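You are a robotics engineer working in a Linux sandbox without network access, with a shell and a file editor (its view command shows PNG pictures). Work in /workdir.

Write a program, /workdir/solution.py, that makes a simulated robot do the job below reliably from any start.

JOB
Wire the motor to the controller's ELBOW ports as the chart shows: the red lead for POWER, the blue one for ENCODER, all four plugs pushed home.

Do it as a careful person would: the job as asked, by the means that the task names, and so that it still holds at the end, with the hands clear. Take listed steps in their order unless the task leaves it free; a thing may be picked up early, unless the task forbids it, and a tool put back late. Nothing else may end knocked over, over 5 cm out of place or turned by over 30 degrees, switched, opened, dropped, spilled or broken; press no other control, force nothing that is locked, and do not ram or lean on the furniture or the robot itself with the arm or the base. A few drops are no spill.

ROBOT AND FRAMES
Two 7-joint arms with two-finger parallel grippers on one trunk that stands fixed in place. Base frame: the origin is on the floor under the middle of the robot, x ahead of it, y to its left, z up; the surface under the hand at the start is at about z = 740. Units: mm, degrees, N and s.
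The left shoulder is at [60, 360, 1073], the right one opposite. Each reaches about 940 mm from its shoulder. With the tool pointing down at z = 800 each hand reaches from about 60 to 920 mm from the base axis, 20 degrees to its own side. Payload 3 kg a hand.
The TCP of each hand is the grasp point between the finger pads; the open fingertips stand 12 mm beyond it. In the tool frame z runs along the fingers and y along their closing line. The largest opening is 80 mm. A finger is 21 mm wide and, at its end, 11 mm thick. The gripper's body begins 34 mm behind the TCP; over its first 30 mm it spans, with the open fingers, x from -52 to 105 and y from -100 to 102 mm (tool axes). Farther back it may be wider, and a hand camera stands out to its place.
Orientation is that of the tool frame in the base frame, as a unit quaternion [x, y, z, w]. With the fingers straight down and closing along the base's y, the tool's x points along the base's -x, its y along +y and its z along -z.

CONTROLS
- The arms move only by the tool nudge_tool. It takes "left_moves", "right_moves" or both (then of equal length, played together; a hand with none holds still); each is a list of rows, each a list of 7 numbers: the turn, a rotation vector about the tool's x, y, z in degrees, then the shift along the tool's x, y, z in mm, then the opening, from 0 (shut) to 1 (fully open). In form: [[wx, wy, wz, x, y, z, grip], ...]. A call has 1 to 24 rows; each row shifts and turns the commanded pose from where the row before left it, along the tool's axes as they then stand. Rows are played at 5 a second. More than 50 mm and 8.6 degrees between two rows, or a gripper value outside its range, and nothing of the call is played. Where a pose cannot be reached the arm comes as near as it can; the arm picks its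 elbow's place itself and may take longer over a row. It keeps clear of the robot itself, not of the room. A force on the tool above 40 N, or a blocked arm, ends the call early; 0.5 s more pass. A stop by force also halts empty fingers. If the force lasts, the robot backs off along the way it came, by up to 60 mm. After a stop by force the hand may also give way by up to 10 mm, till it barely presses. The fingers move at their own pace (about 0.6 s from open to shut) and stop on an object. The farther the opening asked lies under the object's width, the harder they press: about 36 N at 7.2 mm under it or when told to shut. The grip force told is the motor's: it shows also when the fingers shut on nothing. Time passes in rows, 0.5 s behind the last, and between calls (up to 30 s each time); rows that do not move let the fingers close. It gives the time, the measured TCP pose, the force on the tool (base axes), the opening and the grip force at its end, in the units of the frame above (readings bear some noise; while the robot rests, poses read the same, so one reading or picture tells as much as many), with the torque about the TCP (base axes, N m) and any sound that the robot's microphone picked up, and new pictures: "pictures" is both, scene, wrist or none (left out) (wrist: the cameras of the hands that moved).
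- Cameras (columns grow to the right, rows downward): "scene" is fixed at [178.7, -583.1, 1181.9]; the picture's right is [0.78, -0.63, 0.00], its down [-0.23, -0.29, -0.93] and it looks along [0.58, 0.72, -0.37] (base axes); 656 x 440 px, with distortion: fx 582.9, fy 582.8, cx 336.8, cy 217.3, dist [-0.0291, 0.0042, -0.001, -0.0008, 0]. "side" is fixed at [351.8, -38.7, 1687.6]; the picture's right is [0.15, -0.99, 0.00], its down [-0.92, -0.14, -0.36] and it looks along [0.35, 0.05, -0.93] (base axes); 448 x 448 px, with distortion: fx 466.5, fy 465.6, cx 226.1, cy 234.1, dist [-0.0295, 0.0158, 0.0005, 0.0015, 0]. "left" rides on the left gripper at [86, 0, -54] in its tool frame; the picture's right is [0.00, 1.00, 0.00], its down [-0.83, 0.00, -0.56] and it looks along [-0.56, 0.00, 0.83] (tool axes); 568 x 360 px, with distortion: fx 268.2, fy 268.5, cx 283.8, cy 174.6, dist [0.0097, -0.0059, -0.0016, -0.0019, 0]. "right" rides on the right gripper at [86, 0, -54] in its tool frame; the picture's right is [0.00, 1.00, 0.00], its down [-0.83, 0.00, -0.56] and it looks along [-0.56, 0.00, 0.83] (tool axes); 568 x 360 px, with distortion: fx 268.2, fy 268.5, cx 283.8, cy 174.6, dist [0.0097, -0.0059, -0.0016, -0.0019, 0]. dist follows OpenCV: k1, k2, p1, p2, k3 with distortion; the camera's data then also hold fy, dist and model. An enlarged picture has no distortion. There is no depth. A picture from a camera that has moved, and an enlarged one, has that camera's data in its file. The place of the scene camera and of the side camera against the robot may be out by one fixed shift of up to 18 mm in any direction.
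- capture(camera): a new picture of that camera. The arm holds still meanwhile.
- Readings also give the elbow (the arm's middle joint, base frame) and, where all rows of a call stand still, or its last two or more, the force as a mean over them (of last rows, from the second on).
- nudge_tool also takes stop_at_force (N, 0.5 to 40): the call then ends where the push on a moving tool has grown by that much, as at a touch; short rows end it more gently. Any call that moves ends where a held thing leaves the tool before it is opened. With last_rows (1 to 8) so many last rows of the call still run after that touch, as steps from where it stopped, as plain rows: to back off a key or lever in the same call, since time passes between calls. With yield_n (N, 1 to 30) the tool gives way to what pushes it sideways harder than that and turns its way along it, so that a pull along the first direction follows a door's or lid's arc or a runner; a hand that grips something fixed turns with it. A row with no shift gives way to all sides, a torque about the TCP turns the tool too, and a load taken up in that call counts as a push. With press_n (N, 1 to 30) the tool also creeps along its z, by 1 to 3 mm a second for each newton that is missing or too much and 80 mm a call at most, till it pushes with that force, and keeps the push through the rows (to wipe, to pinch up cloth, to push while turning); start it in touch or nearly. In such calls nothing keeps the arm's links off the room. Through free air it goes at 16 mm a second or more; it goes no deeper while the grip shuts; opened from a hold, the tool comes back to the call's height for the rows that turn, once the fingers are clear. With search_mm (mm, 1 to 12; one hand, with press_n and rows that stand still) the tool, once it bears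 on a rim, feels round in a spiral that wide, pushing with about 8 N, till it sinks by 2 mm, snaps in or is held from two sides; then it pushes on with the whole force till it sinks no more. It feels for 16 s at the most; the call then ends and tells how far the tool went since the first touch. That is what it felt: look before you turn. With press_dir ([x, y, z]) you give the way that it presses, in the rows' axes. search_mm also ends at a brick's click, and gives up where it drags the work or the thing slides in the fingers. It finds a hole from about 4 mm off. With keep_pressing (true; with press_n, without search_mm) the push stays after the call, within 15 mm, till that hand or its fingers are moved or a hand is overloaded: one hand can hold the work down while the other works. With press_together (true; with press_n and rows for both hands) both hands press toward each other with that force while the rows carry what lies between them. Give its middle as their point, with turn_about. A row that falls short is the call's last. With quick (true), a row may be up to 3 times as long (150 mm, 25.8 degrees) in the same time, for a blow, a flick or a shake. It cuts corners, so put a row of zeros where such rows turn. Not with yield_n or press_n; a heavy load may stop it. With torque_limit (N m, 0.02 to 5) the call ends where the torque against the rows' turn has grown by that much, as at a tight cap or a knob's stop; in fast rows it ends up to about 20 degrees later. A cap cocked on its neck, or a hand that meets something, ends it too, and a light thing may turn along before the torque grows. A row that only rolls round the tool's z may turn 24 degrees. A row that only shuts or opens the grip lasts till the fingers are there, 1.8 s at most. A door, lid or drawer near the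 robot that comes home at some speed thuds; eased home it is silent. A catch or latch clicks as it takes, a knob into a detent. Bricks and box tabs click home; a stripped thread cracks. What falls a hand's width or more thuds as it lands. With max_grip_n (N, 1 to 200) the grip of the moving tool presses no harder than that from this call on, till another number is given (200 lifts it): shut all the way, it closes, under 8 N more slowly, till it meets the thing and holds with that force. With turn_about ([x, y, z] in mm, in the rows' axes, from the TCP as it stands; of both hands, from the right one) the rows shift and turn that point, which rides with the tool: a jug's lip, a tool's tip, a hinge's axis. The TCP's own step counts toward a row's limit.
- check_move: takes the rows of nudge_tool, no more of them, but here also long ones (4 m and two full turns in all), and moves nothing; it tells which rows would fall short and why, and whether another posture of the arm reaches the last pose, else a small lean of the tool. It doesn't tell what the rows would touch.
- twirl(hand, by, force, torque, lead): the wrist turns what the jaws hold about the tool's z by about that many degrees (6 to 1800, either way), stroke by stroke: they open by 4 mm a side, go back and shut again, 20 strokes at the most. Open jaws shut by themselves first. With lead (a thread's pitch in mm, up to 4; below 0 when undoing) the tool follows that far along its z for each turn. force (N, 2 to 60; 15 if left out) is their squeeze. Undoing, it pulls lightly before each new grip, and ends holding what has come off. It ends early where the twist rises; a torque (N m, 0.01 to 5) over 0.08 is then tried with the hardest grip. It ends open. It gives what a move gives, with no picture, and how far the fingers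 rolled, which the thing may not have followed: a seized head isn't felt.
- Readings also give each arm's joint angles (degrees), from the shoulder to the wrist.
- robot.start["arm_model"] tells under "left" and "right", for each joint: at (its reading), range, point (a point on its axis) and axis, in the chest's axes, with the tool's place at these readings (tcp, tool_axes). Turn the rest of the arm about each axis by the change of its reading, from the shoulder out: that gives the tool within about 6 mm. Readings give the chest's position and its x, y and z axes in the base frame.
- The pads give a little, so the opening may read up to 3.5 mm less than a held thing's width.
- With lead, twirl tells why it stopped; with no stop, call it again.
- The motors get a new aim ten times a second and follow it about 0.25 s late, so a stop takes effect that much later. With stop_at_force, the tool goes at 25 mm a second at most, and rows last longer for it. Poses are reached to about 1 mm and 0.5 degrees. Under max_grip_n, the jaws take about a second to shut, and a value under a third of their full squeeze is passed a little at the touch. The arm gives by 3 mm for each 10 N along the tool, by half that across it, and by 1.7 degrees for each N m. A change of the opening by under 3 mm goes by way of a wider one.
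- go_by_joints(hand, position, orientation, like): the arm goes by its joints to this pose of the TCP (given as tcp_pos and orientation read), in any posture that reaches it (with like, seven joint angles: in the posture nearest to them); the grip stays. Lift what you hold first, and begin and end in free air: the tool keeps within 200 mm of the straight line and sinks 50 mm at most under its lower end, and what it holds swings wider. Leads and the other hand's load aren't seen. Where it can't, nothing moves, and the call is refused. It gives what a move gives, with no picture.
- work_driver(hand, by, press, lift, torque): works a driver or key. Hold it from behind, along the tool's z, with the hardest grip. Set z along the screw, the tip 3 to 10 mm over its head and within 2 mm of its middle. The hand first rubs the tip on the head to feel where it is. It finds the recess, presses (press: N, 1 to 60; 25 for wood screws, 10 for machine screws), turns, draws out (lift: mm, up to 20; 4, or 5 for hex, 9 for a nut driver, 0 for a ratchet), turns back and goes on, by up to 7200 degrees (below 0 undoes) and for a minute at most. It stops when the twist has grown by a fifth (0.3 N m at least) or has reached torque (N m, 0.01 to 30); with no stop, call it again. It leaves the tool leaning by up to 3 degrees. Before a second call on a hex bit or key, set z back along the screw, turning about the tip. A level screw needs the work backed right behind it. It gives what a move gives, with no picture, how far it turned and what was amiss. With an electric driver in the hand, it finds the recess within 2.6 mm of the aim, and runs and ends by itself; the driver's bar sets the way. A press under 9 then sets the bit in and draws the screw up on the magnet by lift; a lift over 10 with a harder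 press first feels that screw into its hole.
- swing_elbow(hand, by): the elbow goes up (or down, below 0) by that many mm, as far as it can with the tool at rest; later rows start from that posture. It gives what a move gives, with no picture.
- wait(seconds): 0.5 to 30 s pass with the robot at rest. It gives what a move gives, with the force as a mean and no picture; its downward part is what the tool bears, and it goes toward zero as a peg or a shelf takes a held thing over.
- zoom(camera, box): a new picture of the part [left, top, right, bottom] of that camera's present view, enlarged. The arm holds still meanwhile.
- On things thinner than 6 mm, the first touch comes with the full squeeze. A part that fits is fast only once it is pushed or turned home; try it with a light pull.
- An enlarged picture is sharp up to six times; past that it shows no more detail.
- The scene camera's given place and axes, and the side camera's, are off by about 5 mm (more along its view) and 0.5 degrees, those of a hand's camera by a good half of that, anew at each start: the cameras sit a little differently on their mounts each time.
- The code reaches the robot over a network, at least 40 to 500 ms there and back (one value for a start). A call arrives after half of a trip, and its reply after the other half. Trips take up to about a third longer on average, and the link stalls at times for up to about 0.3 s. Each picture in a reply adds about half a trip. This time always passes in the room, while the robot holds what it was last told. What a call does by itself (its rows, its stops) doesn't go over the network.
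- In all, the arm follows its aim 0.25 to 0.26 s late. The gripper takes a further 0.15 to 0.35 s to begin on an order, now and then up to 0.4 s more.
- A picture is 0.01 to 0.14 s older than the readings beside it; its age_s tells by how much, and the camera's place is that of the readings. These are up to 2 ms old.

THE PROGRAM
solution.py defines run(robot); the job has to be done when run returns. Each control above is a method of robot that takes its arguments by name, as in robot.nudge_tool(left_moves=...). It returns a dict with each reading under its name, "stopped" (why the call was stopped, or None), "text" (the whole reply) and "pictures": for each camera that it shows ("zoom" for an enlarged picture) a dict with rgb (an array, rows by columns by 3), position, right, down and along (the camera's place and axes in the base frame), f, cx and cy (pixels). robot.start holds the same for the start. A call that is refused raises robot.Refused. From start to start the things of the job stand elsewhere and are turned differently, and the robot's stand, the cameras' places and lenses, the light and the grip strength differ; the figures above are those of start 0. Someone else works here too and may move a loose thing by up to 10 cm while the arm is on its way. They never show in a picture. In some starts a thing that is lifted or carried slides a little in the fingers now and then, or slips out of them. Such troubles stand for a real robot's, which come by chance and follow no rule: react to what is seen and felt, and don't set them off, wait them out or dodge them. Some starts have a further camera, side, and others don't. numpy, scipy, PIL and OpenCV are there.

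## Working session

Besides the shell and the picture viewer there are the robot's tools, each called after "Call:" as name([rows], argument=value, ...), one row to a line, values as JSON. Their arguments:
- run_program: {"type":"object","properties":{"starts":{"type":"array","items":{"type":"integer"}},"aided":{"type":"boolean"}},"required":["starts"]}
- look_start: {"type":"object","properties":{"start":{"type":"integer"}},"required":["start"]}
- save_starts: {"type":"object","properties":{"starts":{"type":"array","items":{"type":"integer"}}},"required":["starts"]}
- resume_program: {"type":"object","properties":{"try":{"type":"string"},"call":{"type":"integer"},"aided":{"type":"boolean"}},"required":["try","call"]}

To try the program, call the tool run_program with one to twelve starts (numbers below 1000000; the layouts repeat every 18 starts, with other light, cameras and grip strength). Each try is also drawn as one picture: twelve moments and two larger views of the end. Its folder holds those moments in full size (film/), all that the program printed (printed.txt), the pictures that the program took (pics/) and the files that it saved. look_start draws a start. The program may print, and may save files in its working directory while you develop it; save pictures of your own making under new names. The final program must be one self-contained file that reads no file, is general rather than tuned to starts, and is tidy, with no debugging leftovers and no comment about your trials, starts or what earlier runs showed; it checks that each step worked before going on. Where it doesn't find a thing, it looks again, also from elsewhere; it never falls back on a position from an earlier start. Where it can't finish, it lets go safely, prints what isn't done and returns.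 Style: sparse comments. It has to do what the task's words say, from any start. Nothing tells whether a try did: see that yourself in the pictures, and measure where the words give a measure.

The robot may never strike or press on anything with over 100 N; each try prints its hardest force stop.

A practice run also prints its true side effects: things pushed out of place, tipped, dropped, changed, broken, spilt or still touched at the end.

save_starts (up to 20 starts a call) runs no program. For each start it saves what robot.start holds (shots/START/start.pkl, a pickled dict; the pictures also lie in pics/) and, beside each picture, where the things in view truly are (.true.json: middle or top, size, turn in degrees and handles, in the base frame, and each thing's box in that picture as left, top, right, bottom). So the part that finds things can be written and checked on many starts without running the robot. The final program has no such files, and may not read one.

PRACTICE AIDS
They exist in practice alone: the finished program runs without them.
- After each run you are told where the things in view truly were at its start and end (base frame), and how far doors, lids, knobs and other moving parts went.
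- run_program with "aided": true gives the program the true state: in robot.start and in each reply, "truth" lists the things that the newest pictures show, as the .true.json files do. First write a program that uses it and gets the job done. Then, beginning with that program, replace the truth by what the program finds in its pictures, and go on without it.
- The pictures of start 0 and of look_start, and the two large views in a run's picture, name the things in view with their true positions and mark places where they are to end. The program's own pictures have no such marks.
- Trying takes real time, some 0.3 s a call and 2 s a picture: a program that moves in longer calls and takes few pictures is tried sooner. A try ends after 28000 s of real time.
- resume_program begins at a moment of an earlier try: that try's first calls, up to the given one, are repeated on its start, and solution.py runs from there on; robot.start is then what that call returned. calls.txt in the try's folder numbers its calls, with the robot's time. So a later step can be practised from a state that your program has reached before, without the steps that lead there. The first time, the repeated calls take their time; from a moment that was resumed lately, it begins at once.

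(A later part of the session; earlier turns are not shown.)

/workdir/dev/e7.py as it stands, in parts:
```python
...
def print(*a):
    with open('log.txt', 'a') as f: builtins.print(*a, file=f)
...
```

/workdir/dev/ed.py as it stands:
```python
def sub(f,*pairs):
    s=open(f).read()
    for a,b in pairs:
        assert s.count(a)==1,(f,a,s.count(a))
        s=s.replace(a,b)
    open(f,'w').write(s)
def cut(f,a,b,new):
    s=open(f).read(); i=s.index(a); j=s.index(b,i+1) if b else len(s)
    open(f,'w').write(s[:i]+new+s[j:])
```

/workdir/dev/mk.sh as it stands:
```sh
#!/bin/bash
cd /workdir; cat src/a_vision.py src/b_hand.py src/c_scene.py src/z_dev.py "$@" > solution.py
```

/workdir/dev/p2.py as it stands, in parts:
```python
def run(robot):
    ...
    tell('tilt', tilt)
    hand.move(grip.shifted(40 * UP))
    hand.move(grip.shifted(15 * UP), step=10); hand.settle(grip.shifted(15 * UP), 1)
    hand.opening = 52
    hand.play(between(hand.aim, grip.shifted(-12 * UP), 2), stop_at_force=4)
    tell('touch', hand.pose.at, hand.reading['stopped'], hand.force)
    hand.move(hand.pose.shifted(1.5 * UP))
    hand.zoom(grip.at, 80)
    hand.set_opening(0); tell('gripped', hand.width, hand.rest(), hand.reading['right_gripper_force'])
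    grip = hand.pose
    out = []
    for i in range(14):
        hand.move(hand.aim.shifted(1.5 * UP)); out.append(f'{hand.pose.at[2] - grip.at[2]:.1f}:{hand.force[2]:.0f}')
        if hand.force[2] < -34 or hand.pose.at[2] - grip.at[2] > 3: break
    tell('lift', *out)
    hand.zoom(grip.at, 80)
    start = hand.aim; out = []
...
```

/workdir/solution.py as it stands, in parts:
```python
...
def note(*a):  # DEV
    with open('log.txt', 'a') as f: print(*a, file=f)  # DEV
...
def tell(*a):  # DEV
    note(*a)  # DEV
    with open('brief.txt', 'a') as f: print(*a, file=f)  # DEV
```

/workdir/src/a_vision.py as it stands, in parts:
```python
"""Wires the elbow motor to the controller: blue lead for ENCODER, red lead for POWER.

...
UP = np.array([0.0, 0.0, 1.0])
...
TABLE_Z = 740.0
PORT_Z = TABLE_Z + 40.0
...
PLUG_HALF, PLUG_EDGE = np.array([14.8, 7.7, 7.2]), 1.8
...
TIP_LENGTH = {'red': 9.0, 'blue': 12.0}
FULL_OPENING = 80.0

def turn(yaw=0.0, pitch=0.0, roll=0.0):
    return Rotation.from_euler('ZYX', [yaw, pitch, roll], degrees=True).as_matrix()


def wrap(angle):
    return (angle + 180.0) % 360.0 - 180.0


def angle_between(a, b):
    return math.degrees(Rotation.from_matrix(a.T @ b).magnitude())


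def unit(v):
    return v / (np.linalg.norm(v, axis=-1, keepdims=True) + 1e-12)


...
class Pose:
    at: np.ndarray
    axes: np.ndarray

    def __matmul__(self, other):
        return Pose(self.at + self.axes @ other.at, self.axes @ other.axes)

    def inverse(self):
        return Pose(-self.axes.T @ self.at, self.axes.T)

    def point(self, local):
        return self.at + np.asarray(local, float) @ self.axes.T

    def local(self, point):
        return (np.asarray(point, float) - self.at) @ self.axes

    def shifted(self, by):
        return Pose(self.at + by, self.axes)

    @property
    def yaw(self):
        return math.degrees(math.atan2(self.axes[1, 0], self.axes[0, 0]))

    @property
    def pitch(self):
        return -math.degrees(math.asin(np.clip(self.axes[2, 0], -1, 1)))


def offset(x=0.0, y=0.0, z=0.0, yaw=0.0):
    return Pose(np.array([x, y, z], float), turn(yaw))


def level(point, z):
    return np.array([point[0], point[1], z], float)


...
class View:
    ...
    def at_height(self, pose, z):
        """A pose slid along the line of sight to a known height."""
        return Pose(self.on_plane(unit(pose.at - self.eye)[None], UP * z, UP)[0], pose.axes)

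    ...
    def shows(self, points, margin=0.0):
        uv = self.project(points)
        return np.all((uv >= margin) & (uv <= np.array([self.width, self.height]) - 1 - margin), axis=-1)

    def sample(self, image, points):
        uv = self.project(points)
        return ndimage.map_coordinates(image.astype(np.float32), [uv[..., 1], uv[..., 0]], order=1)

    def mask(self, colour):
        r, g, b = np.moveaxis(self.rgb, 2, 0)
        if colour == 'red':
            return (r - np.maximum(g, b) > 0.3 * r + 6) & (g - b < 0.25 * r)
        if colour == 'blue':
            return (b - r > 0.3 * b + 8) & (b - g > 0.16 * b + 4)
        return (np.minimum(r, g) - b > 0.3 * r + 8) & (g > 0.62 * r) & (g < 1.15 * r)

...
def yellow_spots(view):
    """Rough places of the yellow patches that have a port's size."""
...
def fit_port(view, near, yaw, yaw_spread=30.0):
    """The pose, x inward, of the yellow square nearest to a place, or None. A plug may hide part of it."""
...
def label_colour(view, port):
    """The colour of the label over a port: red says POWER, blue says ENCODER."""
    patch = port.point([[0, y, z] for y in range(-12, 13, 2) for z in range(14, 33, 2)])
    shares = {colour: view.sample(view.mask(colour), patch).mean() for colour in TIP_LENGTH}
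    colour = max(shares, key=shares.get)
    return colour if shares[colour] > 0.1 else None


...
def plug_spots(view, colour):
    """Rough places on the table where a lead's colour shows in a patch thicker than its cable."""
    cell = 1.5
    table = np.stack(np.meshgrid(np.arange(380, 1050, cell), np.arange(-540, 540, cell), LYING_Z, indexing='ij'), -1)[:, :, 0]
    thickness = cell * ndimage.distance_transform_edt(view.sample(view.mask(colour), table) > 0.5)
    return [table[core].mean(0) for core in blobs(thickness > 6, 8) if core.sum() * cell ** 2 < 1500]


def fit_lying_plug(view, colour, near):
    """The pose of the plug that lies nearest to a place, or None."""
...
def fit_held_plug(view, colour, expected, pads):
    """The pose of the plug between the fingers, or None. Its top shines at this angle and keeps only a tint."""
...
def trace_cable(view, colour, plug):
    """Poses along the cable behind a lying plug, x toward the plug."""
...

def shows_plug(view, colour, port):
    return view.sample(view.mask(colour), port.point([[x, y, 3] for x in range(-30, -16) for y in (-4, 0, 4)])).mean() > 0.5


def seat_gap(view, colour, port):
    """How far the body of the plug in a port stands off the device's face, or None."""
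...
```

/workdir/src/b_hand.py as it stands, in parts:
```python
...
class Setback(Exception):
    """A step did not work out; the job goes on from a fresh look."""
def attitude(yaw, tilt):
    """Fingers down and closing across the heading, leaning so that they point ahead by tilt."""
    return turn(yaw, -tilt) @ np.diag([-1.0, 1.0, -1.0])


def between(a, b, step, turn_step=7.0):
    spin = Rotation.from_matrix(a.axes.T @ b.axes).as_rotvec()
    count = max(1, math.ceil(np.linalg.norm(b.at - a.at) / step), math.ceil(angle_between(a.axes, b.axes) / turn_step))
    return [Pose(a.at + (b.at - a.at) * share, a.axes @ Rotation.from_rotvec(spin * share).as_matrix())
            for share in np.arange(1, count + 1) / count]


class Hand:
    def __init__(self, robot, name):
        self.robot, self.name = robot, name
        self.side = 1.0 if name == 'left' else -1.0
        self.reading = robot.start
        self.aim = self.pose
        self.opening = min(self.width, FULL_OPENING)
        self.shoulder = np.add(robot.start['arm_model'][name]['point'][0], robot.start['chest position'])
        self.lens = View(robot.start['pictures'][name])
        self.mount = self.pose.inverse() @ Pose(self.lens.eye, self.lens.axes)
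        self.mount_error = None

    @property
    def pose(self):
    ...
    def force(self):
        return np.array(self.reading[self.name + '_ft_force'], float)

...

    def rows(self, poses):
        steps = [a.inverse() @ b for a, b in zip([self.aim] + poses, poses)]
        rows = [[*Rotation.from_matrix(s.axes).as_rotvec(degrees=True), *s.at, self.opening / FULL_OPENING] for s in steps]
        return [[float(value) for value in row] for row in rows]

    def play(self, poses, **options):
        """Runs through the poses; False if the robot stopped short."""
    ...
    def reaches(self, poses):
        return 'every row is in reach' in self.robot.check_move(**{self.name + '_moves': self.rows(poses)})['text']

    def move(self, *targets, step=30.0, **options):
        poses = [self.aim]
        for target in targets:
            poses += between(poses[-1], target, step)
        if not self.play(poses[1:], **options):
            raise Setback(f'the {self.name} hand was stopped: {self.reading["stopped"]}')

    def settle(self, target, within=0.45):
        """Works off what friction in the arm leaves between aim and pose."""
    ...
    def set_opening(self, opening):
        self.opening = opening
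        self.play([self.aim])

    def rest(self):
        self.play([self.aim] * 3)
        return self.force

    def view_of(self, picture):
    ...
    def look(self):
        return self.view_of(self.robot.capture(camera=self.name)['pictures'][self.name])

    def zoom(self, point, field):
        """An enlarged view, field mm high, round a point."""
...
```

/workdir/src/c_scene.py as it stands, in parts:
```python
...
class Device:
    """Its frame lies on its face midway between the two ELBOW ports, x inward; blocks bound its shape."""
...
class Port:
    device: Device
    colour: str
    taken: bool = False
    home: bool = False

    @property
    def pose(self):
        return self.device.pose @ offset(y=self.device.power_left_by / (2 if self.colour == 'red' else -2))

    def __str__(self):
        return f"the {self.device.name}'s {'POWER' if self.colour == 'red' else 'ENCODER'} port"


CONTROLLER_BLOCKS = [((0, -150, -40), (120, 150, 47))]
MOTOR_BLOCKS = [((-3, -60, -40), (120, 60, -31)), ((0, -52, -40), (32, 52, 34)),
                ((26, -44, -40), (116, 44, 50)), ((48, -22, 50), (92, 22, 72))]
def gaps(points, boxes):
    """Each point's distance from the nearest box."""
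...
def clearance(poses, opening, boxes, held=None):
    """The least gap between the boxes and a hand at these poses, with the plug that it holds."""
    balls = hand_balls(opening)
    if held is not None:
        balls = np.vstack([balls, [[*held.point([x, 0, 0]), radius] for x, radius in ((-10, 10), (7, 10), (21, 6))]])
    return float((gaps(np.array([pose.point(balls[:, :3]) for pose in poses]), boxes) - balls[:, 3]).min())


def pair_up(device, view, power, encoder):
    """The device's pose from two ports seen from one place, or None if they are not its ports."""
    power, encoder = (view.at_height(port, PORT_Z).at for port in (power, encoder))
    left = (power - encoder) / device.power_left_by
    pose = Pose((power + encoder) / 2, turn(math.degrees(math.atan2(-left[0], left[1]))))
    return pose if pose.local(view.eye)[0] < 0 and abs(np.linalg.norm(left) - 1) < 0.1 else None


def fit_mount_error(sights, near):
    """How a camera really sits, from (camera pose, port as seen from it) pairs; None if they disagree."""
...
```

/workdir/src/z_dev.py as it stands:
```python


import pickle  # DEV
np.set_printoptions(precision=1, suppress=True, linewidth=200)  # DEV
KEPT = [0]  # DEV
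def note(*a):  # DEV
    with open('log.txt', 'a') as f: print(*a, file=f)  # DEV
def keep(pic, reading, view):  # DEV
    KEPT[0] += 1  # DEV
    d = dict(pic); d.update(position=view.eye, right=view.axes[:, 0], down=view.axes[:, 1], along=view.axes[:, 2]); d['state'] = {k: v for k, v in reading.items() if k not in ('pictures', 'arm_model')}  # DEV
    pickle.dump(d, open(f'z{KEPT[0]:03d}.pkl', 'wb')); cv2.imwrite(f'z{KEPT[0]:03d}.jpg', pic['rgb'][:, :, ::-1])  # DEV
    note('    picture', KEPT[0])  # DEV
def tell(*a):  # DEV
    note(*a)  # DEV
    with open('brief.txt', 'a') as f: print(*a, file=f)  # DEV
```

View /workdir/v/m.png

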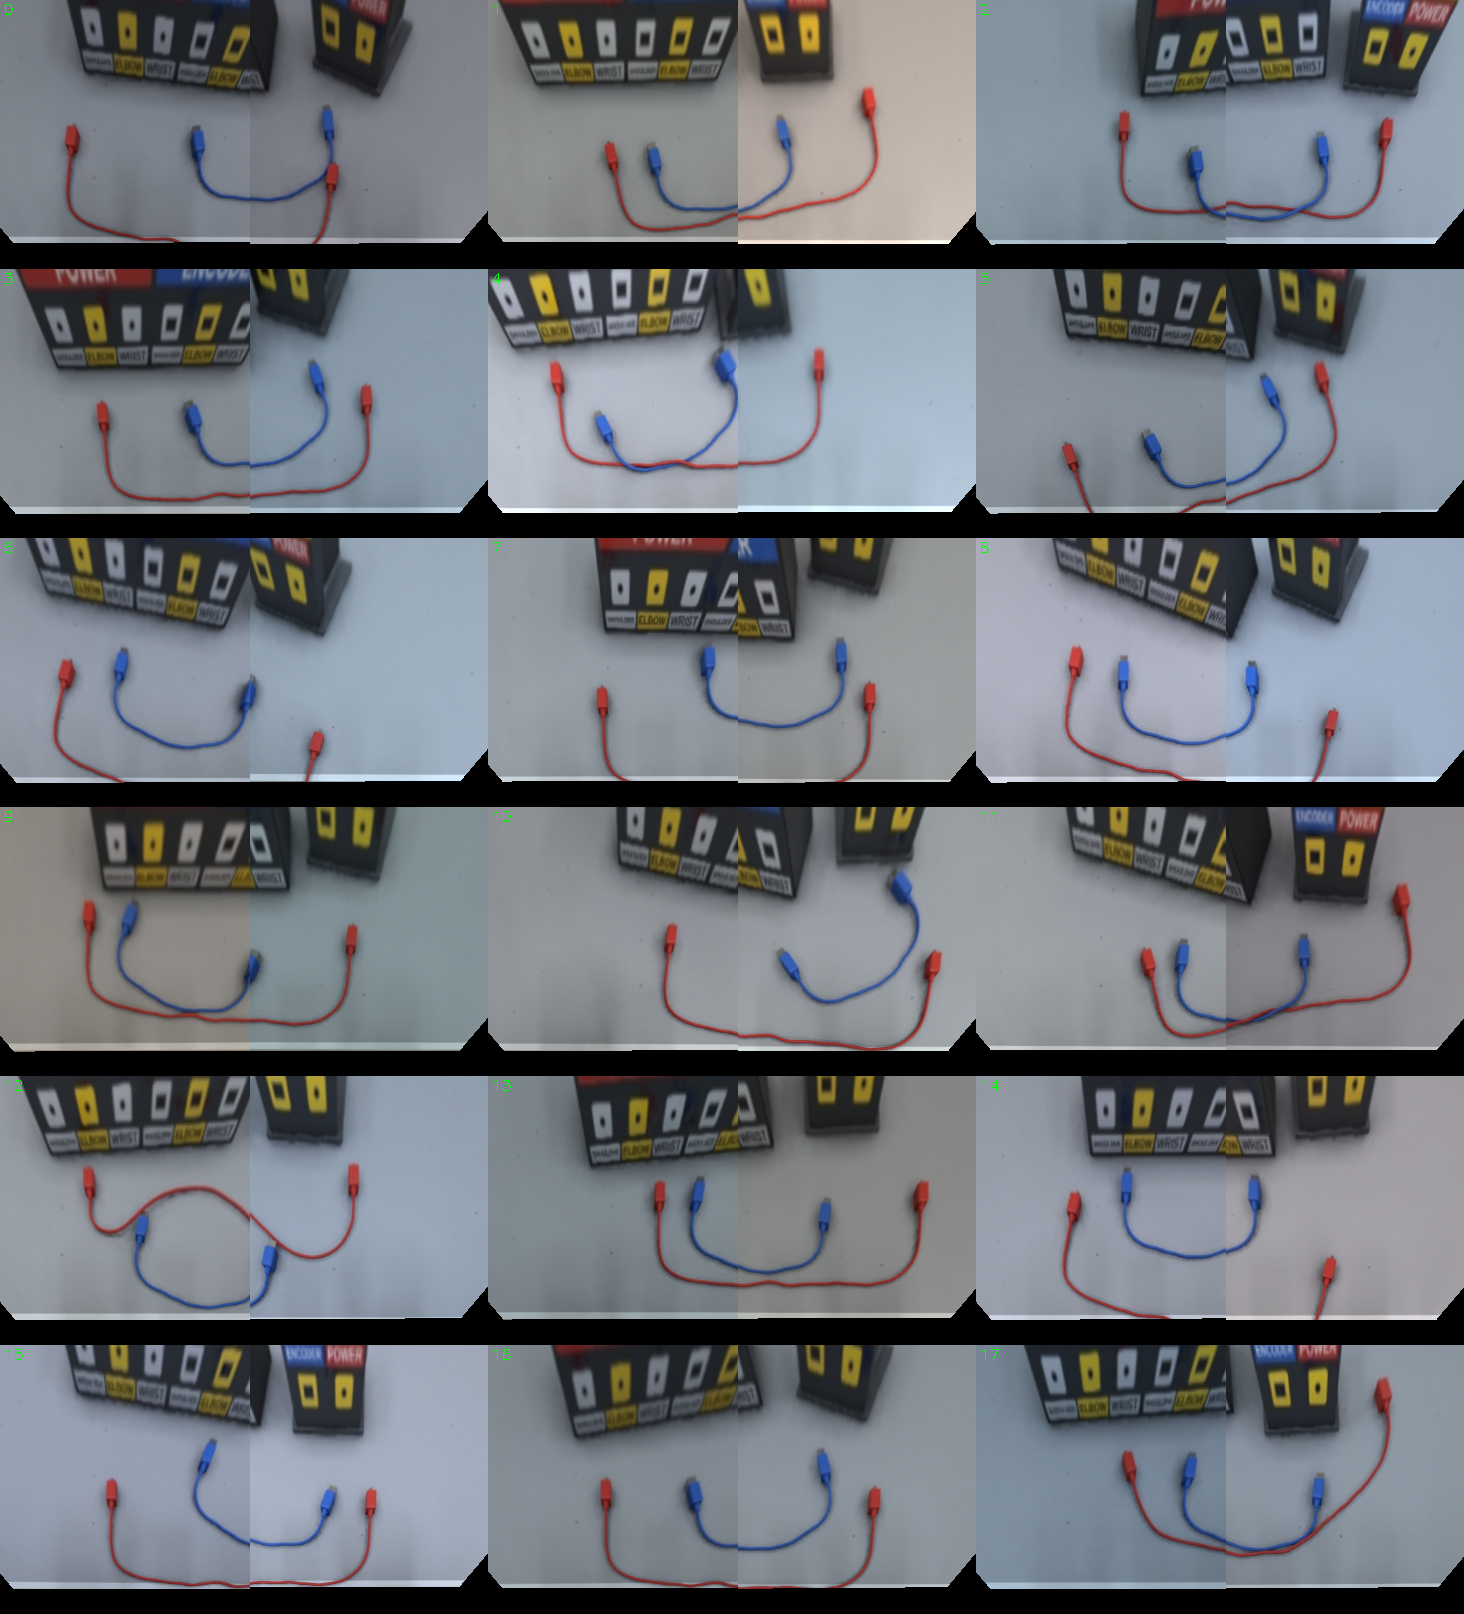

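```bash
cd /workdir && cp src/d_job.py /tmp/d_job_old.py && cat > src/d_job.py <<'EOF'


# ---------------------------------------------------------------- the job

TILT, CABLE_TILT = 22.0, 8.0
GRIP_BACK, GRIP_ABOVE = 8.0, 9.2  # the TCP's place behind and above a plug's middle
GRIP_OPENING, HELD_OPENING, CABLE_OPENING = 32.0, 16.0, 22.0
STAND_OFF = 22.0
HOME_GAP = 0.8
CARRY_Z, TRAVEL_Z = TABLE_Z + 95.0, TABLE_Z + 135.0
MOST_STEPS, MOST_SETBACKS = 45, 14
# Hand poses as x, y, z, yaw, tilt: for the left hand in the base frame, and in a port's frame.
LOOKOUTS = [(530, 160, 930, 0, 20), (470, 240, 1000, -12, 15), (590, 140, 910, 8, 24), (520, 330, 960, -25, 12)]
CALIBRATION_VIEWS = [(-210, 0, 150, 0, 20), (-60, 70, 90, 0, 5), (-50, 0, 70, 40, 22), (-40, 0, 70, 0, 22),
                     (-50, 0, 70, -40, 22), (-60, -70, 90, 0, 36)]


def grip_pose(plug, twist=0.0):
    yaw = plug.yaw + twist
    return Pose(Pose(plug.at, turn(yaw)).point([-GRIP_BACK, 0, GRIP_ABOVE]), attitude(yaw, TILT))


def plug_at(port, colour, depth):
    """A plug's pose when its tip is that deep in a port."""
    return port @ offset(depth - TIP_LENGTH[colour] - PLUG_HALF[0])


def way_in(port):
    return [grip_pose(plug_at(port.pose, port.colour, depth)) for depth in (-STAND_OFF, -10, 0, TIP_LENGTH[port.colour])]


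def way_down(grip):
    return [grip.shifted(up * UP) for up in (75, 50, 25, 0)]


class Job:
    def __init__(self, robot):
        self.hands = [Hand(robot, 'left'), Hand(robot, 'right')]
        self.controller = Device('controller', 148.0, CONTROLLER_BLOCKS)
        self.motor = Device('motor', -50.0, MOTOR_BLOCKS)
        self.devices = [self.controller, self.motor]
        self.ports = [Port(device, colour) for colour in ('blue', 'red') for device in self.devices]
        self.loose = {}
        self.slid = 0.0

    # getting about

    def obstacles(self):
        boxes = [box for device in self.devices if device.pose for box in device.boxes()]
        return boxes + [(port.pose @ offset(-22), np.array([22.0, 8.0, 7.0])) for port in self.ports if port.taken]

    def travel(self, hand, target, held=None):
        """Up, across and down; it feels its way on the way down and while it carries a plug."""
        for height in np.array([0, 45, 90]) + (CARRY_Z if held else TRAVEL_Z):
            a, b = (Pose(level(pose.at, max(pose.at[2], height)), pose.axes) for pose in (hand.aim, target))
            if clearance(between(a, b, 12), max(hand.opening, HELD_OPENING), self.obstacles(), held) > 8:
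                break
        if held:
            hand.move(a, b, target, step=12, stop_at_force=7)
            return
        hand.move(a, b, step=35)
        if b.at[2] > target.at[2]:
            hand.move(target, step=12, stop_at_force=10)

    def park(self, hand):
        place = Pose(np.array([450, 400 * hand.side, 1000]), attitude(0, 10))
        if np.linalg.norm(hand.aim.at - place.at) > 5:
            self.travel(hand, place)

    def make_way_for(self, hand):
        self.park(next(other for other in self.hands if other is not hand))

    def hand_for(self, poses):
        """The nearer hand that reaches all the poses, with the other one out of its way; None if neither does."""
        for hand in sorted(self.hands, key=lambda hand: max(np.linalg.norm(pose.at - hand.shoulder) for pose in poses)):
            self.make_way_for(hand)
            if hand.reaches(poses):
                return hand
        return None

    def go_to(self, place, *later):
        hand = self.hand_for([place, *later])
        if hand is None:
            raise Setback('the work is out of reach')
        self.travel(hand, place)
        return hand

    # looking

    def survey(self):
        """Finds both devices, which ports are taken, and every loose plug."""
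        self.loose = {colour: [] for colour in TIP_LENGTH}
        missing = list(self.devices)
        for x, y, z, yaw, tilt in LOOKOUTS:
            for hand in sorted(self.hands, key=lambda hand: hand.side * hand.aim.at[1]):
                hand.opening = FULL_OPENING
                self.travel(hand, Pose(np.array([x, y * hand.side, z]), attitude(yaw * hand.side, tilt)))
            views = {hand: hand.look() for hand in self.hands}
            self.find_devices(views, missing)
            if not missing:
                self.find_plugs(views)
                if all(len(self.loose[colour]) >= len(self.empty_ports(colour)) for colour in TIP_LENGTH):
                    return
        raise Setback(f'the {missing[0].name if missing else "loose plug"} was not found')

    def empty_ports(self, colour):
        return [port for port in self.ports if port.colour == colour and not port.taken]

    def find_devices(self, views, missing):
        known = [port.pose.at for port in self.ports if port.device.pose]
        spots = []
        for hand, view in views.items():
            found = yellow_spots(view)
            found += [at for at in known if view.shows(at, 10) and all(np.linalg.norm(at - spot) > 25 for spot in found)]
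            spots += [(np.linalg.norm(spot - view.eye), hand, spot) for spot in found]
        seen = {hand: {colour: [] for colour in TIP_LENGTH} for hand in views}
        for _, hand, spot in sorted(spots, key=lambda entry: entry[0]):
            if not missing:
                return
            done = [port.pose.at for port in self.ports if port.device not in missing]
            if any(np.linalg.norm(spot - at) < 60 for at in done):
                continue
            view = hand.zoom(spot, 80)
            pose = fit_port(view, spot, 0)
            colour = pose and label_colour(view, pose)
            note('    port', hand.name, spot, pose and pose.at, pose and round(pose.yaw, 1), colour)  # DEV
            if not colour:
                continue
            seen[hand][colour].append((pose, shows_plug(view, colour, pose)))
            for device, power, encoder in itertools.product(list(missing), seen[hand]['red'], seen[hand]['blue']):
                pose = pair_up(device, view, power[0], encoder[0])
                if pose and device in missing:
                    device.pose = pose
                    missing.remove(device)
                    for port in self.ports:
                        if port.device is device:
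                            port.taken = (power if port.colour == 'red' else encoder)[1]
                            port.home = port.home and port.taken
                    tell(device.name, pose.point([60, 0, 0]), round(pose.yaw, 1), power[1], encoder[1])  # DEV

    def find_plugs(self, views):
        boxes = self.obstacles()
        for colour, plugs in self.loose.items():
            spots = [(np.linalg.norm(spot - view.eye), hand, spot) for hand, view in views.items()
                     for spot in plug_spots(view, colour) if gaps(np.linspace(spot, view.eye, 80), boxes).min() > 3]
            for _, hand, spot in sorted(spots, key=lambda entry: entry[0]):
                if len(plugs) >= len(self.empty_ports(colour)) or any(np.linalg.norm(spot - plug.at) < 22 for plug in plugs):
                    continue
                plug = fit_lying_plug(hand.zoom(spot, 90), colour, spot)
                if plug and all(np.linalg.norm(plug.at - other.at) > 13 for other in plugs):
                    plugs.append(plug)
                    tell(' ', colour, plug.at, round(plug.yaw))  # DEV

    def calibrate(self, hand):
        """Looks at the nearest port from several sides to learn how the hand's camera sits."""
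        self.make_way_for(hand)
        port, sights = min(self.ports, key=lambda port: np.linalg.norm(port.pose.at - hand.shoulder)).pose, []
        for *at, yaw, tilt in CALIBRATION_VIEWS:
            place = port @ Pose(np.array(at, float), attitude(yaw, tilt))
            if clearance([place], hand.opening, self.obstacles()) > 10 and hand.reaches([place]):
                self.travel(hand, place)
                seen, camera = fit_port(hand.zoom(port.at, 55), port.at, port.yaw, 1), hand.pose @ hand.mount
                if not seen and not sights:
                    raise Setback('a port is no longer where it was seen')
                sights += [(camera, camera.local(seen.at))] if seen else []
        hand.mount_error = fit_mount_error(sights, port.at) if len(sights) >= 4 else None
        if hand.mount_error is None:
            raise Setback(f"the {hand.name} hand's views of a port do not agree")

    def inspect(self, port):
        """Looks steeply down at the plug in a port and notes how far it stands out."""
        port.home = False
        for along, aside in ((20, 0), (5, 30), (5, -30)):
            hand = self.go_to(Pose(port.pose.point([along, aside, 110]), attitude(port.pose.yaw, TILT)))
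            view = hand.zoom(port.pose.point([-14, 0, 0]), 75)
            seen = fit_port(view, port.pose.at, port.pose.yaw, 0.3)
            gap = seen and seat_gap(view, port.colour, seen)
            if gap is not None:
                tell('gap', port, round(gap, 2), seen.at - port.pose.at)  # DEV
                port.home = gap < HOME_GAP
                return hand, plug_at(view.at_height(seen, PORT_Z), port.colour, TIP_LENGTH[port.colour] - gap), gap
        raise Setback(f'no plug shows in {port}')

    # making room

    def room_wanted(self, ports):
        """How far the controller has to slide along its face for the hand to get at these ports."""
        def room(by):
            return min(clearance(way_in(port), GRIP_OPENING, self.controller.boxes(by)) if port.device is self.motor else
                       clearance([pose.shifted(by * left) for pose in way_in(port)], GRIP_OPENING, self.motor.boxes())
                       for port in ports)

        left = self.controller.pose.axes[:, 1]
        away = np.sign((self.controller.pose.at - self.motor.pose.at) @ left)
        tell('room', round(room(0), 1))  # DEV
        if room(0) > 7:
            return 0.0
        return away * next((by for by in range(8, 130, 2) if room(away * by) > 13), 130)

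    def slide_controller(self, by):
        """Pushes on the controller's end with shut fingers."""
        frame, way = self.controller.pose, np.sign(by) * self.controller.pose.axes[:, 1]
        starts = [Pose(frame.point([depth, -np.sign(by) * 179, 43]), attitude(frame.yaw, TILT)) for depth in (56, 44, 32, 20, 10)]
        start = max(starts, key=lambda pose: min(clearance([pose], 0, self.motor.boxes()), 5))
        hand = self.go_to(start.shifted(60 * UP), start, start.shifted((abs(by) + 20) * way))
        hand.set_opening(0)
        hand.move(start, step=5, stop_at_force=8)
        if hand.play(between(start, start.shifted(30 * way), 3), stop_at_force=5):
            raise Setback('the controller is not where it was seen')
        touch, gone = hand.pose.at, 0.0
        tell('touch', round((touch - start.at) @ way, 1))  # DEV
        try:
            for _ in range(4):
                if gone < abs(by) - 2:
                    hand.move(hand.aim.shifted((abs(by) - gone) * way), step=4)
                    gone = (hand.pose.at - touch) @ way
                    tell('slid', round(gone, 1), 'of', by, hand.force)  # DEV
        finally:
            self.slid += np.sign(by) * max(0.0, (hand.pose.at - touch) @ way)
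        hand.move(hand.pose.shifted(-6 * way), hand.pose.shifted(40 * UP - 6 * way), step=10)

    def draw_out(self, colour, plug):
        """Drags a plug that cannot be gripped where it lies into the open, by its cable."""
        hand = self.go_to(Pose(level(plug.at - [15, 0, 0], TRAVEL_Z + 15), attitude(0, TILT)))
        plug = self.sight_plug(hand, colour, plug.at)
        view = hand.zoom(plug.point([-70, 0, 0]), 300)
        shifts = [turn(aside) @ [-by, 0, 0] for by in range(30, 160, 10) for aside in (0, 25, -25, 50, -50)]
        shift = next((shift for shift in shifts if self.plan_grip(plug.shifted(0.8 * shift), margin=15)
                      and not cluttered(view, plug.shifted(shift), 0, 32, but=colour)), shifts[20])
        spin = turn(np.clip(-plug.yaw, -40, 40))
        for hold in trace_cable(view, colour, plug)[1:]:
            grip = Pose(level(hold.at, TABLE_Z + 15), attitude((hold.yaw + 90) % 180 - 90, CABLE_TILT))
            end = Pose(grip.at + shift + 3 * UP, spin @ grip.axes)
            path = way_down(grip) + between(grip, end, 15)
            if clearance(path, CABLE_OPENING, self.obstacles()) > 8 and not cluttered(view, hold, 7, 24):
                break
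        else:
            raise Setback(f'the {colour} lead cannot be gripped where it lies')
        tell('DRAW', colour, plug.at, grip.at, round(grip.yaw - 180), shift)  # DEV
        hand = self.go_to(path[0], grip, end)
        hand.opening = CABLE_OPENING
        hand.move(grip.shifted(8 * UP), step=8, stop_at_force=8)
        hand.play(between(hand.aim, grip.shifted(-6 * UP), 1), stop_at_force=3)
        hand.move(hand.pose.shifted(0.7 * UP))
        hand.set_opening(0)
        tell('  cable', hand.pose.at, hand.width, hand.force)  # DEV
        if not 1.5 < hand.width < 12:
            raise Setback(f'the fingers did not shut on the {colour} cable')
        hand.move(hand.aim.shifted(3 * UP), end, step=8, stop_at_force=7)
        hand.let_go()

    # plugging in

    def plan_grip(self, plug, margin=7.0):
        """A grip and an opening for a lying plug that are clear of the devices; the shutting fingers take up any twist."""
        for twist in (0, 10, -10, 20, -20):
            grip, opening = grip_pose(plug, twist), GRIP_OPENING + abs(twist) / 2
            if clearance(way_down(grip), opening, self.obstacles()) > margin:
                return grip, opening
        return None

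    def sight_plug(self, hand, colour, near):
        plug = fit_lying_plug(hand.zoom(near, 90), colour, near)
        if plug is None or np.linalg.norm(plug.at - near) > 30:
            raise Setback(f'the {colour} plug is no longer where it was seen')
        return plug

    def sight_held(self, hand, colour, held):
        """The plug's pose in the tool frame as the hand's camera sees it, or None."""
        if hand.width < 10:
            raise Setback(f'the {colour} plug has left the fingers')
        pads = hand.pose.point([[9, side * y, z] for side in (-1, 1) for y in (11, 12, 13) for z in range(-4, 7, 2)])
        plug = fit_held_plug(hand.zoom((hand.pose @ held).at, 45), colour, hand.pose @ held, pads)
        q = plug and Pose(np.zeros(3), attitude(0, TILT)) @ hand.pose.inverse() @ plug; tell('  held', q and q.at, q and round(q.pitch, 1), q and round(q.yaw, 1), hand.width, hand.reading[hand.name + '_gripper_force'], hand.force)  # DEV
        return plug and hand.pose.inverse() @ plug

    def pick(self, hand, port, plug):
        """Grips a lying plug and returns its pose in the tool frame."""
        grip, hand.opening = self.plan_grip(plug)
        self.travel(hand, grip.shifted(75 * UP))
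        for height in (75, 22):
            plug = self.sight_plug(hand, port.colour, plug.at)
            plan = self.plan_grip(plug, margin=4)
            if plan is None:
                raise Setback(f'the {port.colour} plug lies too near a device')
            grip, hand.opening = plan
            hand.move(grip.shifted(height * UP), grip.shifted((22 if height > 22 else 10) * UP), step=8, stop_at_force=10)
        port.fumbled = True
        hand.settle(grip.shifted(10 * UP), 1.0)
        hand.move(hand.aim.shifted(-9 * UP), step=3, stop_at_force=6)
        hand.settle(grip, 0.7)
        hand.set_opening(0)
        if not 12.5 < hand.width < 17.5:
            raise Setback(f'the fingers did not shut on the {port.colour} plug')
        port.fumbled, hand.picked_at = False, hand.aim
        held = hand.pose.inverse() @ Pose(plug.at, turn(grip.yaw + 180))
        held.at[1] = 0.0
        tell('  lying', attitude(0, TILT) @ held.at, round(wrap(grip.yaw + 180 - plug.yaw)))  # DEV
        return held

    def sight_port(self, hand, port, held):
        """Measures the port from just above the way in, past the plug's cable."""
        for aside, up in ((20, 45), (-20, 45), (40, 55), (-40, 55)):
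            place = (plug_at(port.pose, port.colour, -STAND_OFF) @ offset(y=aside * hand.side, z=up)) @ held.inverse()
            if clearance([place], HELD_OPENING, self.obstacles(), held) < 5:
                continue
            self.travel(hand, place, held)
            view = hand.zoom(port.pose.at + 8 * UP, 60)
            seen = fit_port(view, port.pose.at, port.pose.yaw, 3)
            if seen:
                tell('  port', port.pose.local(seen.at), round(wrap(seen.yaw - port.pose.yaw), 1), aside, label_colour(view, seen))  # DEV
                if (np.linalg.norm(seen.at - port.pose.at) > 12 or abs(wrap(seen.yaw - port.pose.yaw)) > 5
                        or label_colour(view, seen) not in (port.colour, None)):
                    break
                return view.at_height(Pose(seen.at, port.pose.axes), PORT_Z)
        raise Setback(f'{port} is no longer where it was seen')

    def push_in(self, hand, home, length):
        """Feeds the plug in along the port's axis and tries it with a light pull; False if it is not fast."""
        ahead = hand.ahead
        trace = []  # DEV
        for _ in range(36):
            miss = hand.pose.at - home.at
            depth, push = length + miss @ ahead, -hand.force @ ahead
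            trace.append(f'{depth:.1f}/{push:.0f}' + (f'({miss @ np.cross(UP, ahead):.1f},{miss[2]:.1f}|{hand.force @ np.cross(UP, ahead):.0f},{hand.force[2]:.0f})' if len(trace) % 3 == 0 else ''))  # DEV
            if push > (13 if depth < 3 else 22) or depth > length + 4:
                break
            steer = 0.4 * (miss - (miss @ ahead) * ahead) if depth < 0 else 0
            hand.move(hand.aim.shifted(1.2 * ahead - steer))
        tell('  push', *trace)  # DEV
        return depth >= 3 and hand.draw_back(4) and hand.draw_back(0)

    def connect(self, hand, plug, port):
        colour, length = port.colour, TIP_LENGTH[port.colour]
        held = self.pick(hand, port, plug)
        for higher in (0.0, 0.0, 1.3, -1.3):
            target = self.sight_port(hand, port, held).shifted(higher * UP)
            seen = self.sight_held(hand, colour, held)
            held = seen or held
            hand.move(plug_at(target, colour, -STAND_OFF).shifted(9 * UP) @ held.inverse(), step=8, stop_at_force=8)
            held = self.sight_held(hand, colour, held) or held
            near, home = (plug_at(target, colour, depth) @ held.inverse() for depth in (-5, length))
            if angle_between(home.axes, attitude(target.yaw, TILT)) > 12 or clearance([home], 16, port.device.boxes()) < 0:
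                raise Setback(f'the {colour} plug has slid too far in the fingers')
            hand.move(near.shifted(-10 * hand.ahead), near, step=5, stop_at_force=8)
            hand.settle(near)
            if self.push_in(hand, home, length):
                port.taken = True
                hand.let_go()
                return
            hand.move(near.shifted(-15 * hand.ahead), step=5)
        raise Setback(f'the plug did not go into {port}')

    def push_home(self, port):
        """Grips a plug that stands out of its port and pushes it again."""
        hand, plug, gap = self.inspect(port)
        if port.home:
            return
        grip = grip_pose(plug)
        hand.opening = GRIP_OPENING
        self.travel(hand, grip.shifted(20 * UP))
        hand.move(grip, step=4, stop_at_force=6)
        hand.settle(grip)
        hand.set_opening(0)
        fast = hand.width > 10 and self.push_in(hand, grip.shifted(gap * hand.ahead), TIP_LENGTH[port.colour])
        hand.let_go()
        if not fast:
            raise Setback(f'the plug does not hold in {port}')

    def connect_next(self):
        colour = next(colour for colour in ('blue', 'red') if self.empty_ports(colour))
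        ports = self.empty_ports(colour)
        pairs = min((list(zip(order, ports)) for order in itertools.permutations(self.loose[colour], len(ports))),
                    key=lambda pairs: sum(np.sum((plug.at - port.pose.at) ** 2) for plug, port in pairs))
        plug, port = min(pairs, key=lambda pair: clearance(way_down(grip_pose(pair[0])), GRIP_OPENING, self.obstacles()))
        plan = None if port.fumbled else self.plan_grip(plug)
        hand = plan and self.hand_for(way_down(plan[0])[::3] + way_down(way_in(port)[-1])[1::2])
        tell('CONNECT', port, hand and hand.name)  # DEV
        if hand:
            self.connect(hand, plug, port)
        else:
            port.fumbled = False
            self.draw_out(colour, plug)

    # the whole

    def advance(self):
        """Looks afresh and takes the next step; True once nothing is left to do."""
        self.survey()
        unknown = [hand for hand in self.hands if hand.mount_error is None]
        if unknown:
            for hand in unknown:
                self.calibrate(hand)
            return False
        for port in self.ports:
            if port.taken and not port.home:
                self.inspect(port)
        waiting = [port for port in self.ports if not port.home]
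        proud = [port for port in waiting if port.taken]
        by = self.room_wanted(waiting) if waiting else 0.0
        if by:
            self.slide_controller(by)
        elif proud:
            self.push_home(proud[0])
        elif waiting:
            self.connect_next()
        elif abs(self.slid) > 25:
            self.slide_controller(-self.slid + 8 * np.sign(self.slid))
        else:
            for port in self.ports:
                self.inspect(port)
            return all(port.home for port in self.ports)
        return False

    def put_down(self, hand):
        """Lays the plug back where it was picked up or, if the way there is barred, on what is beneath."""
        try:
            hand.move(hand.aim.shifted(-20 * hand.ahead), step=5, stop_at_force=25)
            self.travel(hand, hand.picked_at.shifted(15 * UP), held=hand.aim.inverse() @ hand.aim.shifted(-GRIP_ABOVE * UP))
        except Setback:
            hand.aim = hand.pose
        hand.play(between(hand.aim, Pose(level(hand.aim.at, hand.picked_at.at[2]), hand.aim.axes), 4), stop_at_force=4)

    def recover(self):
        """Leaves both hands empty and above the work."""
        for hand in self.hands:
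            hand.rest()
            if hand.picked_at and hand.width > 10:
                self.put_down(hand)
            if hand.aim.at[2] < TRAVEL_Z - 5:
                hand.let_go()


def run(robot):
    job, setbacks, done = Job(robot), [], False
    for _ in range(MOST_STEPS):
        try:
            if setbacks and setbacks[-1][1]:
                job.recover()
            done = job.advance()
        except (Setback, robot.Refused) as setback:
            tell('SETBACK', setback)  # DEV
            setbacks.append(setback)
        if done or len(setbacks) >= MOST_SETBACKS:
            break
EOF
python3 - <<'EOF'
import sys; sys.path.insert(0,'/workdir/dev')
from ed import *
cut('/workdir/src/d_job.py','    def recover(self):',None,'''    def free_hands(self):
        """Leaves both hands empty and above the work."""
        for hand in self.hands:
            if hand.picked_at and hand.width > 10:
                self.put_down(hand)
            if hand.opening < HELD_OPENING:
                hand.let_go()

    def finish(self):
        self.free_hands()
        for hand in sorted(self.hands, key=lambda hand: -hand.side * hand.aim.at[1]):
            self.park(hand)

    def left_to_do(self):
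        missing = [f'no plug is home in {port}' for port in self.ports if not port.home]
        return missing + ['the controller is not back in its place'] * (abs(self.slid) > 25)


def run(robot):
    job, setbacks = Job(robot), []
    for _ in range(MOST_STEPS):
        try:
            job.free_hands()
            if job.advance():
                break
        except (Setback, robot.Refused) as setback:
            tell('SETBACK', setback)  # DEV
            setbacks.append(setback)
            if len(setbacks) >= MOST_SETBACKS:
                break
    for _ in range(3):
        try:
            job.finish()
            break
        except (Setback, robot.Refused) as setback:
            setbacks.append(setback)
    if job.left_to_do():
        print('Not done:', '; '.join(job.left_to_do()) + '.', *(f'Last setback: {last}.' for last in setbacks[-1:]))
    else:
        print('All four plugs are home.')
    print(*[f'[{s}]' for s in setbacks], round(job.hands[0].reading['time']))  # DEV
''')
sub('/workdir/src/b_hand.py',
('''        self.mount_error = None
''','''        self.mount_error = None
        self.picked_at = None
'''),
('''    def rows(self, poses):''','''    @property
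    def ahead(self):
        return unit(-self.aim.axes[:, 0] * [1, 1, 0])

    def rows(self, poses):'''),
('''    def rest(self):
        self.play([self.aim] * 3)
        return self.force
''','''    def draw_back(self, pull):
        """Draws back till the tool pulls with that force; False if nothing holds it."""
        start = self.pose.at
        for _ in range(16):
            short = pull - self.force @ self.ahead
            if abs(short) < 1.5:
                return True
            if (start - self.pose.at) @ self.ahead > 5:
                break
            self.move(self.aim.shifted(-np.clip(short / 4, -2, 2) * self.ahead))
        return False

    def let_go(self):
        self.set_opening(RELEASE_OPENING)
        self.picked_at = None
        self.move(self.aim.shifted(45 * UP), step=10)
'''))
sub('/workdir/src/a_vision.py',('FULL_OPENING = 80.0','FULL_OPENING, RELEASE_OPENING = 80.0, 32.0'),
('''def shows_plug(''','''def cluttered(view, pose, inner, outer, but=None):
    """Whether a lead lies where the fingers would come down, to either side of a pose."""
    strips = pose.point([[x, side * y, 0] for x in range(-14, 15, 2) for side in (-1, 1) for y in range(inner, outer)])
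    strips[:, 2] = TABLE_Z + 3
    return any(view.sample(view.mask(colour), strips).mean() > 0.02 for colour in TIP_LENGTH if colour != but)


def shows_plug('''))
sub('/workdir/src/c_scene.py',('''    home: bool = False
''','''    home: bool = False
    fumbled: bool = False
'''))
EOF
dev/mk.sh src/d_job.py && python3 -c "import ast;ast.parse(open('/workdir/solution.py').read())" && python3 -c "
import sys; sys.path.insert(0,'/workdir'); import solution"
```

```text
(no output)
```

```bash
cd /workdir && python3 - <<'EOF'
import sys; sys.path.insert(0,'/workdir/dev')
from ed import *
f='/workdir/src/d_job.py'
sub(f,
('def travel(self, hand, target, held=None):','def travel(self, hand, target):'),
('(CARRY_Z if held else TRAVEL_Z)','(CARRY_Z if hand.held else TRAVEL_Z)'),
('self.obstacles(), held) > 8:','self.obstacles(), hand.held) > 8:'),
('        if held:\n','        if hand.held:\n'),
('''    def go_to(self, place, *later):''','''    def go_to(self, place, *later, opening=GRIP_OPENING):'''),
('''            raise Setback('the work is out of reach')
        self.travel(hand, place)''','''            raise Setback('the work is out of reach')
        hand.opening = opening
        self.travel(hand, place)'''),
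('''start.shifted((abs(by) + 20) * way))
        hand.set_opening(0)
''','''start.shifted((abs(by) + 20) * way), opening=0)
'''),
('''        hand = self.go_to(path[0], grip, end)
        hand.opening = CABLE_OPENING
''','''        hand = self.go_to(path[0], grip, end, opening=CABLE_OPENING)
'''),
('but=colour)), shifts[20])','but=colour)), np.array([-70, 0, 0]))'),
('''        grip = grip_pose(plug)
        hand.opening = GRIP_OPENING
''','''        grip = grip_pose(plug)
'''),
('''        port.fumbled, hand.picked_at = False, hand.aim
        held = hand.pose.inverse() @ Pose(plug.at, turn(grip.yaw + 180))
        held.at[1] = 0.0
        tell('  lying', attitude(0, TILT) @ held.at, round(wrap(grip.yaw + 180 - plug.yaw)))  # DEV
        return held
''','''        port.fumbled, hand.picked_at = False, hand.aim
        hand.held = hand.pose.inverse() @ Pose(plug.at, turn(grip.yaw + 180))
        hand.held.at[1] = 0.0
        tell('  lying', attitude(0, TILT) @ hand.held.at, round(wrap(grip.yaw + 180 - plug.yaw)))  # DEV
'''),
('''"""Grips a lying plug and returns its pose in the tool frame."""''','''"""Grips a lying plug after two closer looks at it."""'''),
('def sight_port(self, hand, port, held):','def sight_port(self, hand, port):'),
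('''z=up)) @ held.inverse()
            if clearance([place], HELD_OPENING, self.obstacles(), held) < 5:
                continue
            self.travel(hand, place, held)''','''z=up)) @ hand.held.inverse()
            if clearance([place], HELD_OPENING, self.obstacles(), hand.held) < 5:
                continue
            self.travel(hand, place)'''),
)
cut(f,'    def sight_held(','    def pick(','''    def sight_held(self, hand, colour):
        """Measures how the plug sits in the fingers."""
        if hand.width < 10:
            raise Setback(f'the {colour} plug has left the fingers')
        pads = hand.pose.point([[9, side * y, z] for side in (-1, 1) for y in (11, 12, 13) for z in range(-4, 7, 2)])
        expected = hand.pose @ hand.held
        plug = fit_held_plug(hand.zoom(expected.at, 45), colour, expected, pads)
        q = plug and Pose(np.zeros(3), attitude(0, TILT)) @ hand.pose.inverse() @ plug; tell('  held', q and q.at, q and round(q.pitch, 1), q and round(q.yaw, 1), hand.width, hand.reading[hand.name + '_gripper_force'], hand.force)  # DEV
        if plug:
            hand.held = hand.pose.inverse() @ plug

''')
cut(f,'    def connect(self','    def push_home(','''    def connect(self, hand, plug, port):
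        colour, length = port.colour, TIP_LENGTH[port.colour]
        self.pick(hand, port, plug)
        for higher in (0.0, 0.0, 1.3, -1.3):
            target = self.sight_port(hand, port).shifted(higher * UP)
            self.sight_held(hand, colour)
            hand.move(plug_at(target, colour, -STAND_OFF).shifted(9 * UP) @ hand.held.inverse(), step=8, stop_at_force=8)
            self.sight_held(hand, colour)
            near, home = (plug_at(target, colour, depth) @ hand.held.inverse() for depth in (-5, length))
            if angle_between(home.axes, attitude(target.yaw, TILT)) > 12 or clearance([home], 16, port.device.boxes()) < 0:
                raise Setback(f'the {colour} plug has slid too far in the fingers')
            hand.move(near.shifted(-10 * hand.ahead), near, step=5, stop_at_force=8)
            hand.settle(near)
            if self.push_in(hand, home, length):
                port.taken = True
                hand.let_go()
                return
            hand.move(near.shifted(-15 * hand.ahead), step=5)
        raise Setback(f'the plug did not go into {port}')

''')
sub(f,("self.travel(hand, hand.picked_at.shifted(15 * UP), held=hand.aim.inverse() @ hand.aim.shifted(-GRIP_ABOVE * UP))","self.travel(hand, hand.picked_at.shifted(15 * UP))"))
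cut(f,'    def free_hands(','    def finish(','''    def free_hands(self):
        """Leaves both hands empty and above the work."""
        for hand in self.hands:
            if hand.opening == 0 and hand.width > 1.5:
                if hand.held:
                    self.put_down(hand)
                hand.let_go()
            hand.held = None
            if hand.aim.at[2] < TRAVEL_Z:
                hand.move(Pose(level(hand.aim.at, TRAVEL_Z), hand.aim.axes), step=15)

''')
sub('/workdir/src/b_hand.py',
('''        self.mount_error = None
        self.picked_at = None
''','''        self.mount_error = None
        self.held = None  # a carried plug's pose in the tool frame
        self.picked_at = None
'''),
('''        self.picked_at = None
        self.move(''','''        self.held = None
        self.move('''))
EOF
dev/mk.sh src/d_job.py && python3 -c "
import sys; sys.path.insert(0,'/workdir'); import solution"
```

```text
(no output)
```

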